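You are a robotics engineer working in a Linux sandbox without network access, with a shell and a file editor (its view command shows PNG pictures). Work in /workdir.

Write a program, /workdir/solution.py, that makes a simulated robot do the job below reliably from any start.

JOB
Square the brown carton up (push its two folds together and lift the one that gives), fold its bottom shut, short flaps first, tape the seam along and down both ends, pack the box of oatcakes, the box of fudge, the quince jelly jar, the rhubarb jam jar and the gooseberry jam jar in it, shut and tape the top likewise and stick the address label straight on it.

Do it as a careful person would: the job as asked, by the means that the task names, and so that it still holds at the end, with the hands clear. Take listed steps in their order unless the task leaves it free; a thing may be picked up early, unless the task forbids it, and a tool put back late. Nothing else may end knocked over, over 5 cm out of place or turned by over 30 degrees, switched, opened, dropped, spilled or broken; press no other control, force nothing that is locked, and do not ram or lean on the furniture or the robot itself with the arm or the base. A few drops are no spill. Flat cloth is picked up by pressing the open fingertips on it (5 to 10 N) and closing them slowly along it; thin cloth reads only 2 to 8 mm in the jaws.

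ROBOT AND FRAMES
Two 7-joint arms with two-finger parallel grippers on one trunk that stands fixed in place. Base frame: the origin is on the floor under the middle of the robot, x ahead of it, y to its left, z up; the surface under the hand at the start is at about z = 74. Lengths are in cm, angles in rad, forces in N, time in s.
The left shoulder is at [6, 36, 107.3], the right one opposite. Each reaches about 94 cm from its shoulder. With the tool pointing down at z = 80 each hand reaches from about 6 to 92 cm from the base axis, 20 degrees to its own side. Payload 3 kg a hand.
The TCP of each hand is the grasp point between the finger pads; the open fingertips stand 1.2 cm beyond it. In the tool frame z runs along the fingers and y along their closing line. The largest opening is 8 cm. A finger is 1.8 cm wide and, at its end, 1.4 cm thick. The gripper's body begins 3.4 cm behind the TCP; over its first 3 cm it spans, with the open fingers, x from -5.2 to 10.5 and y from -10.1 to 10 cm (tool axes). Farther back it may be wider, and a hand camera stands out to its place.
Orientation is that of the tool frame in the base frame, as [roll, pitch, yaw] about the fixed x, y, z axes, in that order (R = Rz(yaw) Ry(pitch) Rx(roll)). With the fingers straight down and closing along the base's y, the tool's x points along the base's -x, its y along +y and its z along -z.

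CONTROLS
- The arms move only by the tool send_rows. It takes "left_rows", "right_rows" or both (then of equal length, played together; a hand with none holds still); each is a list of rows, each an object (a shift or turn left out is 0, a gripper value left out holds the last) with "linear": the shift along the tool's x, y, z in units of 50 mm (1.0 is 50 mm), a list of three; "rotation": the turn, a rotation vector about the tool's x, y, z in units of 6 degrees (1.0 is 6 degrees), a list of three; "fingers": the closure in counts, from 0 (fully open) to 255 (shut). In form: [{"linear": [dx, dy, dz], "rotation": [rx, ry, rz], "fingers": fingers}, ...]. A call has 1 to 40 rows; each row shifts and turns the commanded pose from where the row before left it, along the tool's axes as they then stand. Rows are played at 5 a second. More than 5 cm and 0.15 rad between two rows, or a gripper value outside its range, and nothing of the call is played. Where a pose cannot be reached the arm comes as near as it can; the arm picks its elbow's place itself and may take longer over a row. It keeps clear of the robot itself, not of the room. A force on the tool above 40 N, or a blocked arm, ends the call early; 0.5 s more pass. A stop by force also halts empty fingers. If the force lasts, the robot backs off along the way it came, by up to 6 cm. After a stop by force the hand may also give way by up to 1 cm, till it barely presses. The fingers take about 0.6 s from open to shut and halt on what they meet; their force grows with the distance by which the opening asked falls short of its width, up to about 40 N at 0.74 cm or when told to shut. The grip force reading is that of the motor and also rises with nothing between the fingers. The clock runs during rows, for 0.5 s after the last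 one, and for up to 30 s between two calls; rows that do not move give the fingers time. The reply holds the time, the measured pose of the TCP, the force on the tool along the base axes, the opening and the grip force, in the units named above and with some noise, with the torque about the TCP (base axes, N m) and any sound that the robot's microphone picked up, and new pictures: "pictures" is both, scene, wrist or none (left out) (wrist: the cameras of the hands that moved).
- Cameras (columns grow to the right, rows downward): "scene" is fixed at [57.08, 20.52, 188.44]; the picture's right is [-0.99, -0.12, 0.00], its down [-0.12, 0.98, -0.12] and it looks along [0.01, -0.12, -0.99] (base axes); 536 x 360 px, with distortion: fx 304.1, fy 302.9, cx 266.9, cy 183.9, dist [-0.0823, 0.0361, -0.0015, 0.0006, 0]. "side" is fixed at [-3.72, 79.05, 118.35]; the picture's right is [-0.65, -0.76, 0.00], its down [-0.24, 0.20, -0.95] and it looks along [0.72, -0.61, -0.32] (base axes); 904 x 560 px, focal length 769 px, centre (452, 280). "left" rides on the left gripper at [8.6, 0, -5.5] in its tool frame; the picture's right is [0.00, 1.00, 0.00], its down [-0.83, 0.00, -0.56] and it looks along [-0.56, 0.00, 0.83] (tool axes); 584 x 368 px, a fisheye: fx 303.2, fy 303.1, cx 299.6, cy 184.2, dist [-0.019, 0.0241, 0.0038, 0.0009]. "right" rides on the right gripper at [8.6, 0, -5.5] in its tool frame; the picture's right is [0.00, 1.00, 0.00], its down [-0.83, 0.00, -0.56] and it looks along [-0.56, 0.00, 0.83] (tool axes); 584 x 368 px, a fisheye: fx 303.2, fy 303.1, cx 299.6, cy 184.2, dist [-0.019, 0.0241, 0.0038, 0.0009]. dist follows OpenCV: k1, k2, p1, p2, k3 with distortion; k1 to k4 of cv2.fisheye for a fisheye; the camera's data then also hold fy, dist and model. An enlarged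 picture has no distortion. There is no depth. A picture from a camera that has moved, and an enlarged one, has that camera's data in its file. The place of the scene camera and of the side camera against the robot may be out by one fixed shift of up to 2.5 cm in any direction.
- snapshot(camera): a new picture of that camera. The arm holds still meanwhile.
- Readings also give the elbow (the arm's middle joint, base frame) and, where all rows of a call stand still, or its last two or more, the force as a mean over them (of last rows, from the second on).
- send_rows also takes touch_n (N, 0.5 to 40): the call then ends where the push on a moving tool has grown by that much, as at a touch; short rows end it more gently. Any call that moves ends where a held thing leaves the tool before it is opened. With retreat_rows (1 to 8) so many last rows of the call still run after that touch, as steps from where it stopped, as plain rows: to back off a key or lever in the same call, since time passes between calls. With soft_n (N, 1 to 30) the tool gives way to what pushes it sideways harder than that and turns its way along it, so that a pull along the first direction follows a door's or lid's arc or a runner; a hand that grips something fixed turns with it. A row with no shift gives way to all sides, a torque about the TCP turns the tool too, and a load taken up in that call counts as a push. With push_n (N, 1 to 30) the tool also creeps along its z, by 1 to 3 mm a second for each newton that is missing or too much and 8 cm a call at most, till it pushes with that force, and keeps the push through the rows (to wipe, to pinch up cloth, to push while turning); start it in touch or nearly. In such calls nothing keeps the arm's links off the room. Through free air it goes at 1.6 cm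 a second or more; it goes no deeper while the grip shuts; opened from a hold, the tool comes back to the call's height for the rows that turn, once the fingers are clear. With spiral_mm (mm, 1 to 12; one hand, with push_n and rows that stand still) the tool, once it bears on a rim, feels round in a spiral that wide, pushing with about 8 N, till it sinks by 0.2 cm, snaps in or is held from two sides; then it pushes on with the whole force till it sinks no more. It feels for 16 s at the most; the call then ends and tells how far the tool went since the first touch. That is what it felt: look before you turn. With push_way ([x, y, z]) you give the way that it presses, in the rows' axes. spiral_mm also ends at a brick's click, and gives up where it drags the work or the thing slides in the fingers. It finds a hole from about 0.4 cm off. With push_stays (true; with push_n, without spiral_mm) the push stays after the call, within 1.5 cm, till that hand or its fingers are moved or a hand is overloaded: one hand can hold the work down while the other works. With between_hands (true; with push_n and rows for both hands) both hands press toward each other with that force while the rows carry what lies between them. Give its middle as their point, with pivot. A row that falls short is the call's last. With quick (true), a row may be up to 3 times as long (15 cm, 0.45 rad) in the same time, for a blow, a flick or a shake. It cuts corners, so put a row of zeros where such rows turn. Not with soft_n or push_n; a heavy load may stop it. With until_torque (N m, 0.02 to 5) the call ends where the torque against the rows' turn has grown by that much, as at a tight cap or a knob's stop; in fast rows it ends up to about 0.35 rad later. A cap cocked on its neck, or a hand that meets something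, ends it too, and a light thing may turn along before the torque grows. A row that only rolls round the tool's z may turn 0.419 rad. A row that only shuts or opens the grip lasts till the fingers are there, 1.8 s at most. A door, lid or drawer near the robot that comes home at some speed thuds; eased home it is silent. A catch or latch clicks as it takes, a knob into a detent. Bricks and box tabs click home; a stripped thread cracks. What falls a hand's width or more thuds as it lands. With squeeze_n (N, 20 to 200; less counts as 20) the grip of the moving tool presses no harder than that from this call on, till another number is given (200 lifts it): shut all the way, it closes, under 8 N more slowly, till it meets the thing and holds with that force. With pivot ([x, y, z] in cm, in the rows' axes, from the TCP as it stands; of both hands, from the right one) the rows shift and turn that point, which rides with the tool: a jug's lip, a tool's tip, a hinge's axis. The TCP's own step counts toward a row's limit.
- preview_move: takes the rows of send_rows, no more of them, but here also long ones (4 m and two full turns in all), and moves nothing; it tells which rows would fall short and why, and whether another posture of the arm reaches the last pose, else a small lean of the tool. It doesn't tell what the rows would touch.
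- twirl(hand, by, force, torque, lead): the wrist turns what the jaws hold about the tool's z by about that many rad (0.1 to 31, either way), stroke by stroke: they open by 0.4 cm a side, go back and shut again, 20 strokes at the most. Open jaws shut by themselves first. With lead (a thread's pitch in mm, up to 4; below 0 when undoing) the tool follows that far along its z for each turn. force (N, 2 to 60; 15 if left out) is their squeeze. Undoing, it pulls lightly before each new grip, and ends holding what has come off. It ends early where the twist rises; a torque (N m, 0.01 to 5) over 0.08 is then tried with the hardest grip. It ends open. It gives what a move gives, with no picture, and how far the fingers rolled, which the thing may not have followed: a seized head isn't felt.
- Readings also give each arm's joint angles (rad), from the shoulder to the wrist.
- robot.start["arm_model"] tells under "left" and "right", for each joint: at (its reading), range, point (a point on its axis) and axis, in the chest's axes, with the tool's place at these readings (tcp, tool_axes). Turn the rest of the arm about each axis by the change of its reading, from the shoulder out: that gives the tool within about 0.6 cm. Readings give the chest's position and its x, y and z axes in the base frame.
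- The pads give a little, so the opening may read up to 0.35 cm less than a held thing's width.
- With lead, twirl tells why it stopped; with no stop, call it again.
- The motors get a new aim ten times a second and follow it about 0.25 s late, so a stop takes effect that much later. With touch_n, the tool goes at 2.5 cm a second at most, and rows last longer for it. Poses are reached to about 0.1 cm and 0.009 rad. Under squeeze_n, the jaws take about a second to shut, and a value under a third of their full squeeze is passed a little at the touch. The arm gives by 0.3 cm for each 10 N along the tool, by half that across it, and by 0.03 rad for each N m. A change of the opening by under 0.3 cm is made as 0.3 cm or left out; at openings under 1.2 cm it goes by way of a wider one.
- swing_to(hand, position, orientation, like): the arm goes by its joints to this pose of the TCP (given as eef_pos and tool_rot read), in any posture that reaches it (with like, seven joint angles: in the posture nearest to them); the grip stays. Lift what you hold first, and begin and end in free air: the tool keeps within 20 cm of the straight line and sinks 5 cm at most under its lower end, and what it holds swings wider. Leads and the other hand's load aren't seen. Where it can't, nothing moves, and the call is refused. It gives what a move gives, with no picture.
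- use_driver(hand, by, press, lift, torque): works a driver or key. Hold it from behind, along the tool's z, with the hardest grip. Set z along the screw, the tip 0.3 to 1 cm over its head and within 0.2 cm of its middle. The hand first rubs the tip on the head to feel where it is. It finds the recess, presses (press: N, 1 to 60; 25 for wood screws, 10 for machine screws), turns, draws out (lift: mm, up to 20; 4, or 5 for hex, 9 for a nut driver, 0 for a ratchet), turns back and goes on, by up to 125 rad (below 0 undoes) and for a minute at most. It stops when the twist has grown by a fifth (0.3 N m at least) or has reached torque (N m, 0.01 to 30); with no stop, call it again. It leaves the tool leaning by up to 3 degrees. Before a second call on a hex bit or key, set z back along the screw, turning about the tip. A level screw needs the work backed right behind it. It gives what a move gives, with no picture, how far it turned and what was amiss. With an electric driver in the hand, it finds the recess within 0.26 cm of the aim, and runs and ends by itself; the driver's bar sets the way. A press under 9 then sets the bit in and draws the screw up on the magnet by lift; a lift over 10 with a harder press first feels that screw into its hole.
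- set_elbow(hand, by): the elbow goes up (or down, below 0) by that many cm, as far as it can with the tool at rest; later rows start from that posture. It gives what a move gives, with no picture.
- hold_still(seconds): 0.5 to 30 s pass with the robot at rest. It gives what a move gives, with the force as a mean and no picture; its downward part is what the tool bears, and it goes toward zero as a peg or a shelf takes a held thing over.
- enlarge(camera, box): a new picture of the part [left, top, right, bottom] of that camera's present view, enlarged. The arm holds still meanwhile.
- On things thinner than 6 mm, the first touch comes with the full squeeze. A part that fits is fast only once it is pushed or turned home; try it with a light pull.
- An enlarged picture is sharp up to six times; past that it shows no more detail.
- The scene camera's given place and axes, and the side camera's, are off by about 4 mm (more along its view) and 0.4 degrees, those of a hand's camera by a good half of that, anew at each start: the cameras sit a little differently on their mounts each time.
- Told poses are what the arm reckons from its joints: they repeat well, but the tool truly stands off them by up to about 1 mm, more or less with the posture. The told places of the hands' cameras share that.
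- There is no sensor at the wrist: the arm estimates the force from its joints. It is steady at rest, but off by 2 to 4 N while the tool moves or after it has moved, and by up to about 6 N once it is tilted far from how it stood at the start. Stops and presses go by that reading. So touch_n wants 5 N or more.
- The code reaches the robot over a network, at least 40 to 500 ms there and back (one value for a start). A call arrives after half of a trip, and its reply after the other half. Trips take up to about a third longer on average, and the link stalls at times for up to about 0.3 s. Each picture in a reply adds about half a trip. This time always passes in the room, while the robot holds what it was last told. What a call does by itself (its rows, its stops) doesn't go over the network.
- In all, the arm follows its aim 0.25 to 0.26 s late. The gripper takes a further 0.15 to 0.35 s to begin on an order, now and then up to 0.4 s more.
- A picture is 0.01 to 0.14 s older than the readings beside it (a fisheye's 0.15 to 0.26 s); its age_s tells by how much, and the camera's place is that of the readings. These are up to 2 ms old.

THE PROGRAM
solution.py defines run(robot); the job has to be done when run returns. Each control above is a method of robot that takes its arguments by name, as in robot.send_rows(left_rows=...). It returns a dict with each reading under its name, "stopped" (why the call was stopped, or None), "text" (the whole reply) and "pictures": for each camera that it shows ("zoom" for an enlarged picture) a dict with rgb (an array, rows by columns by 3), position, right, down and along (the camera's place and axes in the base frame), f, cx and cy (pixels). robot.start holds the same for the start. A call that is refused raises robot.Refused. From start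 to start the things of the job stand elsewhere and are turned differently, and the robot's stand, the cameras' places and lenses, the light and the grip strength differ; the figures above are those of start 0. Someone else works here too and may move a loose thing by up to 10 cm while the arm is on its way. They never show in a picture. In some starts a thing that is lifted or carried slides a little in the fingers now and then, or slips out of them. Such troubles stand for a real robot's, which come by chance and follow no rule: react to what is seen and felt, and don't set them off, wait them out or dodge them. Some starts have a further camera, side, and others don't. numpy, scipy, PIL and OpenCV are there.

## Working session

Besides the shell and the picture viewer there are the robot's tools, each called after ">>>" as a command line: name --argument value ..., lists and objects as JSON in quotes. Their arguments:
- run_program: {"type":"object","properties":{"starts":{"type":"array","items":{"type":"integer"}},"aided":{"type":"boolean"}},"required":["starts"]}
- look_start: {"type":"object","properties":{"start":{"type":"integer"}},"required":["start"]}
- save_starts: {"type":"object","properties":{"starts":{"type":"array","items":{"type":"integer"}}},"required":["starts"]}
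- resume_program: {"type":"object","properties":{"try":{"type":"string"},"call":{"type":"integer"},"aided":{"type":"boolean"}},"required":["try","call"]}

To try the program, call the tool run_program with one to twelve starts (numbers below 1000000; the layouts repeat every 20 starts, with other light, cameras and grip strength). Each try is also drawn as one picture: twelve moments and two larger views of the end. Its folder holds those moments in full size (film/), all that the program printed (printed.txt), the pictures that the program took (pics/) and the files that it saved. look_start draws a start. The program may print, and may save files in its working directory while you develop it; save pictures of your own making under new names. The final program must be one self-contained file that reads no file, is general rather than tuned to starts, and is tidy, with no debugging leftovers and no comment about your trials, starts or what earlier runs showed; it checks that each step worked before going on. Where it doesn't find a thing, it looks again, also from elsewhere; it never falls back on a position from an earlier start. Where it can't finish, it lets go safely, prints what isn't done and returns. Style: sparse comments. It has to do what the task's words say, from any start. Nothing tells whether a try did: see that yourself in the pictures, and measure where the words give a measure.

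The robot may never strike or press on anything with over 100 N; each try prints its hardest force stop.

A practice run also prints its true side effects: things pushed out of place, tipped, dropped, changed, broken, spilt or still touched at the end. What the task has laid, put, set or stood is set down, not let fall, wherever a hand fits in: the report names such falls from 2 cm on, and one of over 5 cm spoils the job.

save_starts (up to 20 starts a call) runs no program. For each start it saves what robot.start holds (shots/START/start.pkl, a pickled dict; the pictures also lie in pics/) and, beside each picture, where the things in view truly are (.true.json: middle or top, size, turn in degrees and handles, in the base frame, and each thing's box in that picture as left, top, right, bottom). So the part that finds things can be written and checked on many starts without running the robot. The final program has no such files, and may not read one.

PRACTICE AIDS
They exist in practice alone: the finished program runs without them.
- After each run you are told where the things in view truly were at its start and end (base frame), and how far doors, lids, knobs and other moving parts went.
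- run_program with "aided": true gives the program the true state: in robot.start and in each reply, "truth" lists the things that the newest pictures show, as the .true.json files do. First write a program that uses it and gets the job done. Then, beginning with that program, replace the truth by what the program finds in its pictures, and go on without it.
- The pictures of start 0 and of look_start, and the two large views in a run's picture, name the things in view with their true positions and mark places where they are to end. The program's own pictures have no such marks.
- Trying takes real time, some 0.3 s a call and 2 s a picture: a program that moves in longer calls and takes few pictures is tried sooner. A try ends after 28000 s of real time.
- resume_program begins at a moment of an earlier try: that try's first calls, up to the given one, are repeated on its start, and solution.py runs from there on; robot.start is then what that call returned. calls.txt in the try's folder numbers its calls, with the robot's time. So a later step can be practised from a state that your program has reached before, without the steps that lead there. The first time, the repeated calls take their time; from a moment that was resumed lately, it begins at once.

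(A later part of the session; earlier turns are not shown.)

```bash
cd /workdir && ls -la . src dev && ls runs | tail -50
```

```text
.:
total 72
drwxr-xr-x  8 agent agent  4096 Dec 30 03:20 .
drwxr-xr-x 22 root  root   4096 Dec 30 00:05 ..
drwxr-xr-x  3 agent agent  4096 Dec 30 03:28 dev
drwxr-xr-x  2 agent agent  4096 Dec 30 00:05 pics
drwxr-xr-x 43 agent agent  4096 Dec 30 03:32 runs
drwxr-xr-x 22 agent agent  4096 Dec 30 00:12 shots
-rw-r--r--  1 agent agent 25121 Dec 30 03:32 solution.py
drwxr-xr-x  2 agent agent  4096 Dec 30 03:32 src
drwxr-xr-x  3 agent agent  4096 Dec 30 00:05 start0

dev:
total 44
drwxr-xr-x 3 agent agent  4096 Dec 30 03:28 .
drwxr-xr-x 8 agent agent  4096 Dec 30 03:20 ..
drwxr-xr-x 2 agent agent  4096 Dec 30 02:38 __pycache__
-rw-r--r-- 1 agent agent   382 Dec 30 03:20 build.py
-rw-r--r-- 1 agent agent  3433 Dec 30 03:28 harness.py
-rw-r--r-- 1 agent agent 10680 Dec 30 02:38 lib.py
-rwxr-xr-x 1 agent agent   103 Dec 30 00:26 log.sh
-rw-r--r-- 1 agent agent   943 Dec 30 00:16 mont.py
-rw-r--r-- 1 agent agent   247 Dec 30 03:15 truths.py

src:
total 32
drwxr-xr-x 2 agent agent  4096 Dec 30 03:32 .
drwxr-xr-x 8 agent agent  4096 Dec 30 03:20 ..
-rw-r--r-- 1 agent agent  8097 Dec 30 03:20 core.py
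-rw-r--r-- 1 agent agent 13099 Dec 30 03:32 job.py
002_start0
003_start0
004_start16
005_start10
006_start16
007_start10
008_start10
009_start10
010_start16
011_start16
012_start10
013_start10
014_start10
015_start10
016_start10
017_start10
018_start10
019_start10
020_start10
021_start10
022_start10
023_start0
024_start10
025_start10
026_start10
027_start10
028_start10
029_start10
030_start10
031_start10
032_start10
033_start10
034_start10
035_start10
036_start10
037_start10
038_start10
039_start10
040_start10
041_start10
042_start10
```

```bash
cd /workdir && cat src/core.py
```

```text
"""Erect, tape, pack, close and label a carton with two arms. Lengths in cm, angles in degrees."""
import math

import cv2
import numpy as np
from scipy.spatial.transform import Rotation

X, Y, Z = np.eye(3)
SIDE = {"left": 1, "right": -1}
TABLE = 74.0
OPEN, SHUT = 8.0, 0.0


class Trouble(Exception):
    """A step did not work."""


def vec(*values):
    return np.array(values, float)


def unit(v):
    return np.asarray(v, float) / np.linalg.norm(v)


def sin(angle):
    return math.sin(math.radians(angle))


def cos(angle):
    return math.cos(math.radians(angle))


def way(heading):
    return vec(cos(heading), sin(heading), 0)


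def wrap(angle, period=360):
    return (angle + period / 2) % period - period / 2


def rot(axis, angle):
    return Rotation.from_rotvec(unit(axis) * math.radians(angle)).as_matrix()


def rotvec(matrix):
    return Rotation.from_matrix(matrix).as_rotvec()


def frame(z, x):
    z = unit(z)
    x = unit(x - z * (x @ z))
    return np.column_stack([x, np.cross(z, x), z])


def leaning(out, tilt=0.0):
    """Tool axes: fingers down, camera towards `out`, the wrist leaning that way by `tilt`."""
    return frame(-Z * cos(tilt) - out * sin(tilt), out * cos(tilt) - Z * sin(tilt))


def placed(point, axes, spot, opening=None):
    """The pose that puts `spot` (tool frame) at `point`."""
    return point - axes @ spot, axes, opening


class Chain:
    """Kinematics of one arm, used to choose postures that are far from the joint limits."""

    def __init__(self, model, chest):
        self.rest = vec(*model["at"])
        self.low, self.high = np.array(model["range"]).T
        self.points = np.array(model["point"]) + chest
        self.axes = np.array([unit(a) for a in model["axis"]])
        self.tcp = vec(*model["tcp"]) + chest
        u, _, v = np.linalg.svd(np.array(model["tool_axes"]).T)
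        self.tool = u @ v
        self.skew = [np.cross(np.eye(3), a) for a in self.axes]

    def forward(self, q):
        turn, shift = np.eye(3), np.zeros(3)
        points, axes = np.empty((7, 3)), np.empty((7, 3))
        for i, (angle, k) in enumerate(zip(q - self.rest, self.skew)):
            points[i], axes[i] = turn @ self.points[i] + shift, turn @ self.axes[i]
            turn = turn @ (np.eye(3) + math.sin(angle) * k + (1 - math.cos(angle)) * k @ k)
            shift = points[i] - turn @ self.points[i]
        return turn @ self.tcp + shift, turn @ self.tool, points, axes

    def solve(self, position, axes, q):
        middle, half = (self.low + self.high) / 2, (self.high - self.low) / 2
        for i in range(60):
            p, r, points, joints = self.forward(q)
            miss = np.r_[(position - p) / 30, rotvec(axes @ r.T)]
            jacobian = np.r_[np.cross(joints, p - points).T / 30, joints.T]
            inverse = jacobian.T @ np.linalg.inv(jacobian @ jacobian.T + 1e-3 * np.eye(6))
            change = inverse @ miss
            if i < 48:
                strain = ((q - middle) / half) ** 5
                strain[2] += 0.15 * q[2]
                change -= 0.5 * (np.eye(7) - inverse @ jacobian) @ strain
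            q = np.clip(q + change * min(1, 0.4 / (np.abs(change).max() + 1e-9)), self.low, self.high)
        return 100 * np.abs(miss).max() + (((q - middle) / half) ** 6).sum() / 6 + 0.075 * q[2] ** 2, q

    def posture(self, position, axes):
        """Elbow-up joint angles for a pose."""
        wrist = position - 21 * axes[:, 2] - self.points[0]
        azimuth = math.atan2(wrist[1], wrist[0]) * np.sign(self.axes[0][2])
        seeds = [vec(azimuth, 0.2, 0, 2.2, j5, 1.0, j7) for j5, j7 in ((0, 0.5), (0, -2), (1.5, -1), (-1.5, -1))]
        return min((self.solve(position, axes, q) for q in seeds), key=lambda found: found[0])[1]


class Arms:
    """The robot's controls in terms of poses: (position, tool axes, opening or None)."""

    def __init__(self, robot, models):
        self.robot = robot
        self.state = robot.start
        self.sounds = []
        self.chains = {h: Chain(models[h], vec(*robot.start["chest position"])) for h in SIDE}
        self.aim = {h: self.pose(h) for h in SIDE}

    def pose(self, hand):
        axes = Rotation.from_euler("xyz", self.state[hand + "_tool_rot"]).as_matrix()
        return vec(*self.state[hand + "_eef_pos"]), axes

    def force(self, hand):
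        return vec(*self.state[hand + "_ft_force"])

    def width(self, hand):
        return self.state[hand + "_width"]

    def note(self, reply):
        self.state = reply
        self.sounds += [line for line in reply["text"].splitlines() if "heard" in line]
        return reply

    def rows(self, paths, step, turn):
        rows, trail = {h: [] for h in paths}, {h: [self.aim[h]] for h in paths}
        for poses in zip(*paths.values()):
            count = 1
            for hand, (position, axes, _) in zip(paths, poses):
                p, r = trail[hand][-1]
                need = max(np.linalg.norm(position - p) / step, np.linalg.norm(rotvec(r.T @ axes)) / turn)
                count = max(count, math.ceil(need - 1e-6))
            for hand, (position, axes, opening) in zip(paths, poses):
                p, r = trail[hand][-1]
                shift, twist = (position - p) / count, rotvec(r.T @ axes) / count
                for _ in range(count):
                    row = {"linear": list(r.T @ shift / 5), "rotation": list(twist / math.radians(6))}
                    if opening is not None:
                        row["fingers"] = int(round(255 * (1 - min(max(opening, 0), OPEN) / OPEN)))
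                    p, r = p + shift, r @ Rotation.from_rotvec(twist).as_matrix()
                    rows[hand].append(row)
                    trail[hand].append((p, r))
        return rows, trail

    def move(self, paths, step=4.0, turn=0.14, **options):
        """Go straight through the poses given for each hand. True if a touch ended the move."""
        rows, trail = self.rows(paths, step, turn)
        total = len(next(iter(rows.values())))
        for first in range(0, total, 40):
            reply = self.note(self.robot.send_rows(**{h + "_rows": rows[h][first:first + 40] for h in rows}, **options))
            if reply["stopped"]:
                for hand in paths:
                    self.aim[hand] = self.pose(hand)
                if "touch_n" in options and "passed its limit" not in reply["stopped"]:
                    return True
                raise Trouble(reply["stopped"])
            for hand in paths:
                self.aim[hand] = trail[hand][min(first + 40, total)]
                (p, r), (aimed, axes) = self.pose(hand), self.aim[hand]
                if np.linalg.norm(p - aimed) > 2.2 or np.linalg.norm(rotvec(r.T @ axes)) > 0.15:
                    self.aim[hand] = p, r
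                    raise Trouble(f"the {hand} hand did not get where it was sent")
        return False

    def go(self, hand, *poses, **options):
        return self.move({hand: poses}, **options)

    def shifted(self, hand, shift, opening=None):
        return self.aim[hand][0] + shift, self.aim[hand][1], opening

    def grip(self, hand, opening, **options):
        self.go(hand, *[self.shifted(hand, 0, opening)] * 2, **options)
        return self.width(hand)

    def swing(self, hand, pose, halvings=2):
        """A move through free air that also resets the arm's posture."""
        position, axes = pose[:2]
        euler = Rotation.from_matrix(axes).as_euler("xyz")
        like = self.chains[hand].posture(position, axes)
        try:
            reply = self.robot.swing_to(hand=hand, position=list(position), orientation=list(euler), like=list(like))
        except self.robot.Refused as refusal:
            if not halvings:
                raise Trouble(str(refusal))
            p, r = self.pose(hand)
            self.swing(hand, ((p + position) / 2, r @ Rotation.from_rotvec(rotvec(r.T @ axes) / 2).as_matrix()), halvings - 1)
            return self.swing(hand, pose, halvings - 1)
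        self.note(reply)
        self.aim[hand] = self.pose(hand)
        if reply["stopped"]:
            raise Trouble(reply["stopped"])
```

```bash
cd /workdir && cat src/job.py && cat dev/harness.py dev/build.py dev/log.sh dev/mont.py
```

```text
# Points of the hand, in the tool frame.
TIP = vec(0, 0, 1.2)
BLOCK = vec(-5.25, 0, -4.6)
FINGER = 0.9

# Height of the long flaps' hinges when the carton stands bottom up, and upright.
BOTTOM_UP, UPRIGHT = 90.7, 83.8

# The tape gun's grip and roller, in its own frame on the table.
GUN_GRIP = vec(-4.6, -1.6, 2.9)
GUN_ROLLER = vec(14.15, -5.1, 2.9)

ITEMS = {"box of oatcakes": (4.0, 6.0), "box of fudge": (4.0, 5.5), "quince jelly jar": (4.1, 6.2),
         "rhubarb jam jar": (4.1, 6.2), "gooseberry jam jar": (4.1, 6.2)}


class Job:
    def __init__(self, robot, models):
        self.arms = Arms(robot, models)
        self.centre, self.heading = np.zeros(3), 0.0

    # The carton's frame: x along the seam away from the robot, y to the left, z as in the base.

    @property
    def along(self):
        return way(self.heading)

    @property
    def left(self):
        return way(self.heading + 90)

    def at(self, x, y, z):
        return self.centre + self.along * x + self.left * y + Z * z

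    def out(self, hand):
        return self.left * SIDE[hand]

    def ready_pose(self, hand, height=112.0):
        return self.at(0, 14 * SIDE[hand], height), leaning(self.out(hand), 5), None

    def ready(self, *hands):
        """Rise, and take up a fresh posture beside the carton."""
        arms = self.arms
        arms.move({h: [arms.shifted(h, Z * max(0, 106 - arms.aim[h][0][2]))] for h in hands})
        for hand in hands:
            arms.swing(hand, self.ready_pose(hand))

    def both(self, pose, values, **options):
        return self.arms.move({h: [pose(h, *np.atleast_1d(v)) for v in values] for h in SIDE}, **options)

    # Flaps. An angle is 0 when the flap stands in line with its wall and 90 when it is shut.

    @staticmethod
    def flap_axes(out, angle):
        """Directions from the hinge to the free edge, and out of the flap's outer face."""
        return Z * cos(angle) - out * sin(angle), out * cos(angle) + Z * sin(angle)

    def edge_press(self, hinge, out, angle, tilt, depth, axes=None, opening=4.2):
        """The rubber ends of the fingers bear on the free edge, which keeps the light carton from sliding."""
        up, face = self.flap_axes(out, angle)
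        axes = leaning(out, tilt) if axes is None else axes
        half = FINGER if opening else 1.4
        lateral = out * cos(tilt) - Z * sin(tilt)
        if angle + tilt <= 90:
            return placed(hinge + up * (7 - depth) + face * 0.35 - lateral * 0.17, axes, TIP, opening)
        return placed(hinge + up * (7.17 - depth - half) + face * 0.35 - lateral * half, axes, TIP, opening)

    def face_push(self, hinge, out, angle, tilt):
        up, face = self.flap_axes(out, angle)
        return placed(hinge + up * 5.6 + face * (0.35 + FINGER * abs(cos(angle + tilt))), leaning(out, tilt), TIP, 4.2)

    def crease_short_flaps(self, level):
        arms = self.arms
        axes = leaning(self.left)
        for end in (-1, 1):
            out = self.along * end
            hinge = self.at(10 * end, 2, level - 0.35)

            def press(angle, depth):
                return self.edge_press(hinge, out, angle, 0, depth, axes, SHUT)
            arms.go("left", press(0, -4), press(0, -1))
            arms.go("left", *[press(a, np.interp(a, [20, 60], [0.35, 0.1])) for a in (0, 4, 8, 14, 20, 28, 36, 45, 55, 65, 78, 90, 98, 106)], step=0.6)
            arms.go("left", *[press(a, 0) for a in (95, 80, 65, 50, 35)], (self.at(5 * end, 2, level + 12), axes, None), step=1.5)

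    def fold_long_flaps(self, level, splayed):
        arms = self.arms
        axes = leaning(self.left)

        def fold(hand, angles):
            hinge, out = self.at(0, 7 * SIDE[hand], level), self.out(hand)
            if splayed:
                return [self.face_push(hinge, out, a, np.interp(a, [-60, 20], [35, 45])) for a in angles]
            return [self.edge_press(hinge, out, a, np.interp(a, [0, 37], [23, 45]), 0.45) for a in angles]

        def begin(hand, last):
            out = self.out(hand)
            if splayed:
                first = fold(hand, [-85])[0]
                arms.go(hand, (first[0] + out * 4 + Z * 10, *first[1:]), (first[0] + out * 3.5, *first[1:]))
                arms.go(hand, *fold(hand, np.linspace(-85, last, 14)), step=1.0)
            else:
                first = fold(hand, [0])[0]
                arms.go(hand, (first[0] + Z * 5, *first[1:]), (first[0] + Z * 1.4, *first[1:]))
                arms.go(hand, *fold(hand, [0, 5, 10, 15, 20, 28, 35, last]), step=0.6)

        def leave(hand, angles):
            path = fold(hand, angles)
            arms.go(hand, *path, (path[-1][0] + Z * 5 + self.out(hand) * 4, *path[-1][1:]), step=1.5)

        arms.go("left", (self.at(0, 3.7, level + 12), axes, OPEN), (self.at(0, 3.7, level + 7), axes, OPEN))
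        arms.go("left", (self.at(0, 3.7, level + 1.1), axes, OPEN), step=1.5)
        begin("right", 41)
        arms.go("left", (self.at(0, 3.9, level + 5), axes, OPEN), (self.at(0, 4.2, level + 9.5), axes, OPEN),
                (self.at(0, 10, level + 13), axes, 4.2), step=2)
        arms.go("right", *fold("right", [48, 55, 65, 75, 85, 91]), step=0.8)
        begin("left", 52)
        leave("right", [80, 65, 50, 35])
        arms.go("right", self.ready_pose("right"))
        arms.go("left", *fold("left", [65, 75, 85, 91]), step=0.8)
        leave("left", [80, 65, 50, 35])

    def hold_shut(self, level):
        """One finger on each long flap, at the near end of the seam."""
        arms = self.arms
        axes = leaning(-self.along, 35)

        def hold(angle):
            y, z = 7 - 5.6 * sin(angle) + 0.35 * cos(angle), 5.6 * cos(angle) + 0.35 * sin(angle)
            return placed(self.at(-7, 0, level + z), axes, TIP + X * FINGER, 2 * y)
        arms.go("left", arms.shifted("left", Z * 5, OPEN))
        arms.swing("left", (hold(30)[0] + Z * 10, axes))
        arms.go("left", (hold(30)[0] + Z * 2, axes, OPEN))
        arms.go("left", *[hold(a) for a in (30, 40, 50, 60, 70, 80, 88, 92, 96)], step=0.7)

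    # Tape.

    def take_gun(self):
        arms = self.arms
        place, heading = self.see_gun()
        grip, axes = place + rot(Z, heading) @ GUN_GRIP, leaning(-way(heading))
        arms.swing("right", (grip + Z * 28, axes))
        arms.go("right", (grip + Z * 5, axes, 4.8))
        arms.go("right", (grip, axes, 4.8), step=1.5)
        arms.grip("right", SHUT)
        self.gun_home = grip, axes
        arms.go("right", arms.shifted("right", Z * 30), step=3)

    def return_gun(self):
        arms = self.arms
        grip, axes = self.gun_home
        arms.swing("right", (grip + Z * 30, axes))
        arms.go("right", (grip + Z * 2, axes, None))
        arms.go("right", (grip - Z * 0.5, axes, None), step=0.4, touch_n=6)
        arms.grip("right", 4.8)
        arms.go("right", arms.shifted("right", Z * 26))

    def tape(self, level):
        arms = self.arms
        roller = leaning(-X).T @ (GUN_ROLLER - GUN_GRIP)

        def gun(x, z, lean, y=0):
            return placed(self.at(x, y, level + 0.35 + z), rot(self.left, -lean) @ frame(self.left, Z), roller)

        def steady(height):
            return placed(self.at(4, 5.5, level + 0.35 + height), leaning(self.left, 45), TIP + X * FINGER, OPEN)
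        arms.swing("right", gun(10, 94 - level, 10, -14))
        arms.go("right", gun(13.5, 94 - level, 10, -4), gun(13.5, 1, 10), gun(13, -5.1, 10))
        arms.go("right", gun(10.7, -5.1, 10), gun(10.7, 0, 10), gun(10.5, 0.5, 10), gun(10, 0.8, 10), gun(4.5, 0.8, 10), step=0.5)
        arms.go("left", arms.shifted("left", Z * 4 - self.along), arms.shifted("left", Z * 10 + self.left * 22, OPEN))
        arms.swing("left", (steady(14)[0] + self.left * 12, steady(0)[1]))
        arms.go("right", gun(0, 0.8, 12), gun(-5, 0.8, 22), gun(-9, 0.8, 38), step=0.8)
        arms.go("left", steady(4), steady(1))
        arms.go("left", steady(-0.6), step=0.4)
        arms.go("right", gun(-10.5, 0.8, 50), gun(-12.4, 0.6, 58), gun(-12.4, -1.3, 60), step=0.5)
        arms.go("right", gun(-11, -1.3, 60), gun(-11, -5.1, 60), step=0.4)
        arms.go("right", *[gun(-11.1, -5.1, lean) for lean in (55, 50, 46, 42, 38)], step=0.5)
        arms.go("right", gun(-14, -5, 38), gun(-14, 4, 30), step=2)
        arms.go("left", steady(5), (steady(14)[0] + self.left * 12, *steady(0)[1:]))
        arms.go("right", gun(-4, 94 - level, 20, -6), gun(8, 94 - level, 10, -16))

    # Turning over.

    def lay_down(self):
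        """Squeeze the carton between the hands' bodies and turn its opening towards the robot."""
        def squeeze(hand, pitch, gap, height):
            point = self.at(0, 0, height) + rot(self.left, pitch + 45) @ (Z * 1.5 - self.along * 3)
            axes = rot(self.left, pitch) @ leaning(self.out(hand), 25)
            return placed(point + self.out(hand) * (7.35 + gap), axes, BLOCK, SHUT)
        self.both(squeeze, [(-20, 5, 104), (-45, 3, 96), (-45, 2, 85.9)])
        self.both(squeeze, [(-45, -0.9, 85.9)], step=0.5)
        self.both(squeeze, [(-45, -0.9, 91.5)], step=1.5)
        self.both(squeeze, [(p, -0.9, 91.5) for p in np.linspace(-45, 45, 13)[1:]])
        self.both(squeeze, [(45, -0.9, 85.5)], step=1.5)
        self.both(squeeze, [(45, -0.9, 84.25), (45, 0.5, 84.25)], step=0.5)
        self.both(squeeze, [(45, 3, 84.25), (45, 4, 96), (10, 6, 108)])

    def stand_upright(self, centre):
        arms = self.arms

        def hold(middle, pitch, back=0, opening=None):
            turn = rot(self.left, pitch)
            return middle + turn @ (-self.along * (10.2 + back) - self.left * 7.17), turn @ frame(self.along, Z), opening
        middle = self.at(0, 0, 84.35)
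        arms.swing("right", hold(middle + Z * 20, 20, 5))
        arms.go("right", hold(middle + Z * 10, 0, 5, 4.2), hold(middle, 0, 5, 4.2))
        arms.go("right", hold(middle, 0, 0, 4.2), step=1.5)
        arms.grip("right", SHUT)
        arms.go("right", hold(middle + Z * 5, 0), step=1.5)
        arms.go("right", *[hold(middle + Z * 5, p) for p in np.linspace(0, 90, 13)[1:]], hold(centre + Z * 81, 90), step=2)
        arms.go("right", hold(centre + Z * 78.9, 90), step=0.5)
        arms.grip("right", 4.2)
        arms.go("right", arms.shifted("right", Z * 8))
        self.centre = centre

    # Packing.

    def splay(self):
        """Bend both long flaps out at once, so that their forces cancel."""
        def push(hand, angle, clear=0, rise=0):
            up, face = self.flap_axes(self.out(hand), angle)
            point = self.at(0, 7 * SIDE[hand], UPRIGHT + rise) + up * 5.2 - face * (clear + FINGER * abs(cos(angle + 15)))
            return placed(point, leaning(self.out(hand), 15), TIP, SHUT)
        self.both(push, [(0, 1.2, 6), (0, 1.2, 0)])
        self.both(push, range(0, -136, -15), step=1.0)
        self.both(push, [(-110, 0, 0), (-85, 0, 0), (-60, 0, 0), (-50, 0, 6)], step=2)

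    def put_in(self, name, x, y, heading, pitch=0.0, offset=0.0):
        """Carry an item by its top; the camera ends up towards `heading` of the carton's frame."""
        arms = self.arms
        width, height = ITEMS[name]
        place, turned = self.see_item(name)
        final = self.heading + heading
        middle = min(max(final, 80), 170)
        first = final if turned is None else middle + wrap(turned - middle, 180)

        def hand(point, towards, opening=None):
            return placed(point + way(towards) * offset, leaning(way(towards), pitch), TIP, opening)
        grip = place * vec(1, 1, 0) + Z * (74.4 + height - 2.0)
        arms.swing("left", hand(grip * vec(1, 1, 0) + Z * 100, first))
        arms.go("left", hand(grip + Z * 3.5, first, width + 2), hand(grip, first), step=2.5)
        arms.grip("left", SHUT, squeeze_n=20)
        high = 99 - grip[2]
        turns = np.linspace(first, final, 5)
        path = [grip + Z * high + (self.at(x, y, 99) - grip - Z * high) * t for t in np.linspace(0, 1, 5)]
        arms.go("left", *[hand(p, t) for p, t in zip(path, turns)], step=3, turn=0.14)
        arms.go("left", hand(self.at(x, y, 83), final), step=2.5)
        arms.go("left", hand(self.at(x, y, 79.5 + 0.035 * abs(pitch)), final), step=0.8)
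        arms.grip("left", width + 0.5)
        arms.go("left", hand(self.at(x, y, 82), final), step=1.5)
        if turned is not None:
            arms.go("left", hand(self.at(x, 2.8, 82), final))
            arms.grip("left", 1.3, squeeze_n=200)
            arms.go("left", hand(self.at(x, 2.9, 79.5), final), step=1.0)
            arms.go("left", *[hand(self.at(x, min(2.9, 4.25 - w / 2), 79.5), final, w) for w in np.linspace(1.7, 5.7, 11)], step=0.5)
            arms.go("left", hand(self.at(x, 1.6, 79.5), final, 4), hand(self.at(x, 1.6, 82), final), step=1.5)
        arms.go("left", arms.shifted("left", Z * 16))

    def pack(self):
        self.put_in("box of oatcakes", -4.4, -2.0, 0, 0, 0.4)
        self.put_in("box of fudge", 5.2, -2.0, 180, 0, 1.2)
        self.put_in("quince jelly jar", 5.3, 1.8, 180, 10)
        self.put_in("rhubarb jam jar", 0, 1.8, 180, -8)
        self.put_in("gooseberry jam jar", -5.3, 1.8, 0, 10)
import re,sys,os,pickle,traceback,time
np.set_printoptions(precision=2,suppress=True,linewidth=170)
LOG=open('log.txt','w',buffering=1)
def log(*a): print(*a,file=LOG)
START=int(os.getcwd().split('start')[-1].split('_')[0]) if 'start' in os.getcwd() else 0
MODELS=pickle.load(open('/workdir/shots/%d/start.pkl'%(START%20),'rb'))['arm_model']
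TRUTH={}; NOW={}; VERBOSE=[True]
def _truth(r):
    if r.get('truth'):
        NOW.clear(); NOW.update({t['name']:t for t in r['truth']}); TRUTH.update(NOW)
def words(r): return [l[:150] for l in r.get('text','').split('\n') if l and not l.startswith(('left_','right_','chest','time_s','truth','stops so','right joints','left joints'))]
def tstr():
    c=NOW.get('brown carton',{})
    return '%s %s/%s '%(c.get('centre'),c.get('yaw'),c.get('tilt'))+' '.join('%s=%.0f'%(''.join(w[0] for w in n.split()[2:4]).replace('bw','Bw'),t['now']) for n,t in sorted(NOW.items()) if 'now' in t)
_note=Arms.note; LAST={}; NCALL=[0]
def note(self,r):
    old=self.state; _note(self,r); _truth(r); NCALL[0]+=1
    f=[x for x in traceback.extract_stack()[:-1] if x.name not in ('move','go','grip','swing','note','<lambda>')][-1]
    s='%s:%d t=%.0f'%(f.name,f.lineno,r['time_s'])
    for h in SIDE:
        if np.abs(vec(*r[h+'_eef_pos'])-old[h+"_eef_pos"]).max()>.15 or abs(r[h+'_width']-old[h+'_width'])>.1:
            q=vec(*r[h+'_joint angles']); ch=self.chains[h]; m=np.minimum(q-ch.low,ch.high-q)
            s+=' %s%s F%s w%.1f'%(h[0].upper(),np.round(r[h+'_eef_pos'],1),np.round(r[h+'_ft_force']).astype(int),r[h+'_width'])+(' j%d:%.2f'%(m.argmin()+1,m.min()) if m.min()<.12 else '')+(' q3=%.1f'%q[2] if abs(q[2])>1 else '')
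    t=re.sub(r" (bb|fb|lb|rb)=90| Bw=93| [lr]w=87| ..=-?[01]\b","",tstr()) if NOW else ""
    if t!=LAST.get('t'): s+=' | '+t; LAST['t']=t
    s=re.sub(r" (bb|fb|lb|rb)=90| Bw=93| [lr]w=87","",s)
    if VERBOSE[0] or words(r): log(s,*words(r))
    return r
Arms.note=note
def zoom(robot,c,p,size):
    import json
    cam=json.load(open('/workdir/shots/%d/pics/000_%s.json'%(START%20,c))); H,W=cv2.imread('/workdir/shots/%d/pics/000_%s.png'%(START%20,c)).shape[:2]
    d=vec(*p)-cam['position']; z=d@cam['along']; u=cam['cx']+cam['f']*(d@cam['right'])/z; v=cam['cy']+cam['f']*(d@cam['down'])/z; r=cam['f']*size/z/2
    _truth(robot.enlarge(camera=c,box=[int(b) for b in (max(0,u-r*W/H),max(0,v-r),min(W,u+r*W/H),min(H,v+r))]))
def run(robot):
    _truth(robot.start)
    try: trial(robot)
    except Exception as e: log('FAILED',traceback.format_exc()[-700:])
class Aided(Job):
    def see_gun(self):
        t=TRUTH.get('red tape gun') or dict(centre=[57.4,-34.2,0],yaw=0); return vec(*t['centre'][:2],74),t['yaw']
    def see_item(self,name):
        t=TRUTH[name]; log(name,t['centre'],t['size'],t['yaw'])
        return vec(*t['centre']),(None if 'jar' in name else t['yaw']+(90 if t['size'][0]<t['size'][1] else 0))
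    def truth_carton(self,snap=True):
        if snap: _truth(self.arms.robot.snapshot(camera='scene'))
        t=TRUTH['brown carton']; self.heading=wrap(t['yaw'],180); p=vec(*t['centre'][:2],0)
        front=rot(Z,t['yaw'])@X
        c=[p+self.left*7.17*s for s in (1,-1)]; self.centre=min(c,key=lambda q:np.linalg.norm(q-self.centre))
        log('carton',self.centre,self.heading,NOW.get('brown carton inside',{}).get('top'))
    def items(self): log({k[:8]:(v['centre'],v['yaw'],v['tilt']) for k,v in NOW.items() if 'box of' in k or ' jar' in k})
import sys,os
# usage: build.py [tail]   -> solution.py
parts=[open('/workdir/src/%s.py'%n).read().rstrip()+'\n' for n in ('core','sight','job') if os.path.exists('/workdir/src/%s.py'%n)]
s='\n\n'.join(parts)
if len(sys.argv)>1: s+='\n\n'+open('/workdir/dev/harness.py').read()+'\n'+open(sys.argv[1]).read()
open('/workdir/solution.py','w').write(s)
compile(s,'solution.py','exec')
#!/bin/bash
d=$(ls -d /workdir/runs/* | sort -t/ -k4 -n | tail -1); cat $d/log.txt | cut -c1-${1:-220}
import sys,cv2,numpy as np,glob,os
# usage: mont.py run cols height pattern...
run=sorted(glob.glob('/workdir/runs/%s*'%sys.argv[1]))[-1] if sys.argv[1]!='L' else sorted(glob.glob('/workdir/runs/*'),key=lambda p:int(os.path.basename(p).split('_')[0]))[-1]
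cols=int(sys.argv[2]); H=int(sys.argv[3]); fs=[]
for p in sys.argv[4:]: fs+=sorted(glob.glob(run+'/'+(p if '/' in p else 'pics/'+p)+'*.png'))
fs=[f for f in fs if not os.path.basename(f).startswith('000_') or 'film' in f or any(a.startswith('000') for a in sys.argv[4:])]
ims=[]
for f in fs:
    i=cv2.imread(f); i=cv2.resize(i,(int(i.shape[1]*H/i.shape[0]),H),interpolation=cv2.INTER_AREA)
    cv2.putText(i,os.path.basename(f)[:-4],(4,14),0,0.5,(0,255,255),1); ims.append(i)
rows=[np.hstack(ims[k:k+cols]) for k in range(0,len(ims),cols)]
W=max(r.shape[1] for r in rows)
cv2.imwrite('/tmp/m.png',np.vstack([np.pad(r,((0,0),(0,W-r.shape[1]),(0,0))) for r in rows])); print(run,len(fs))
```

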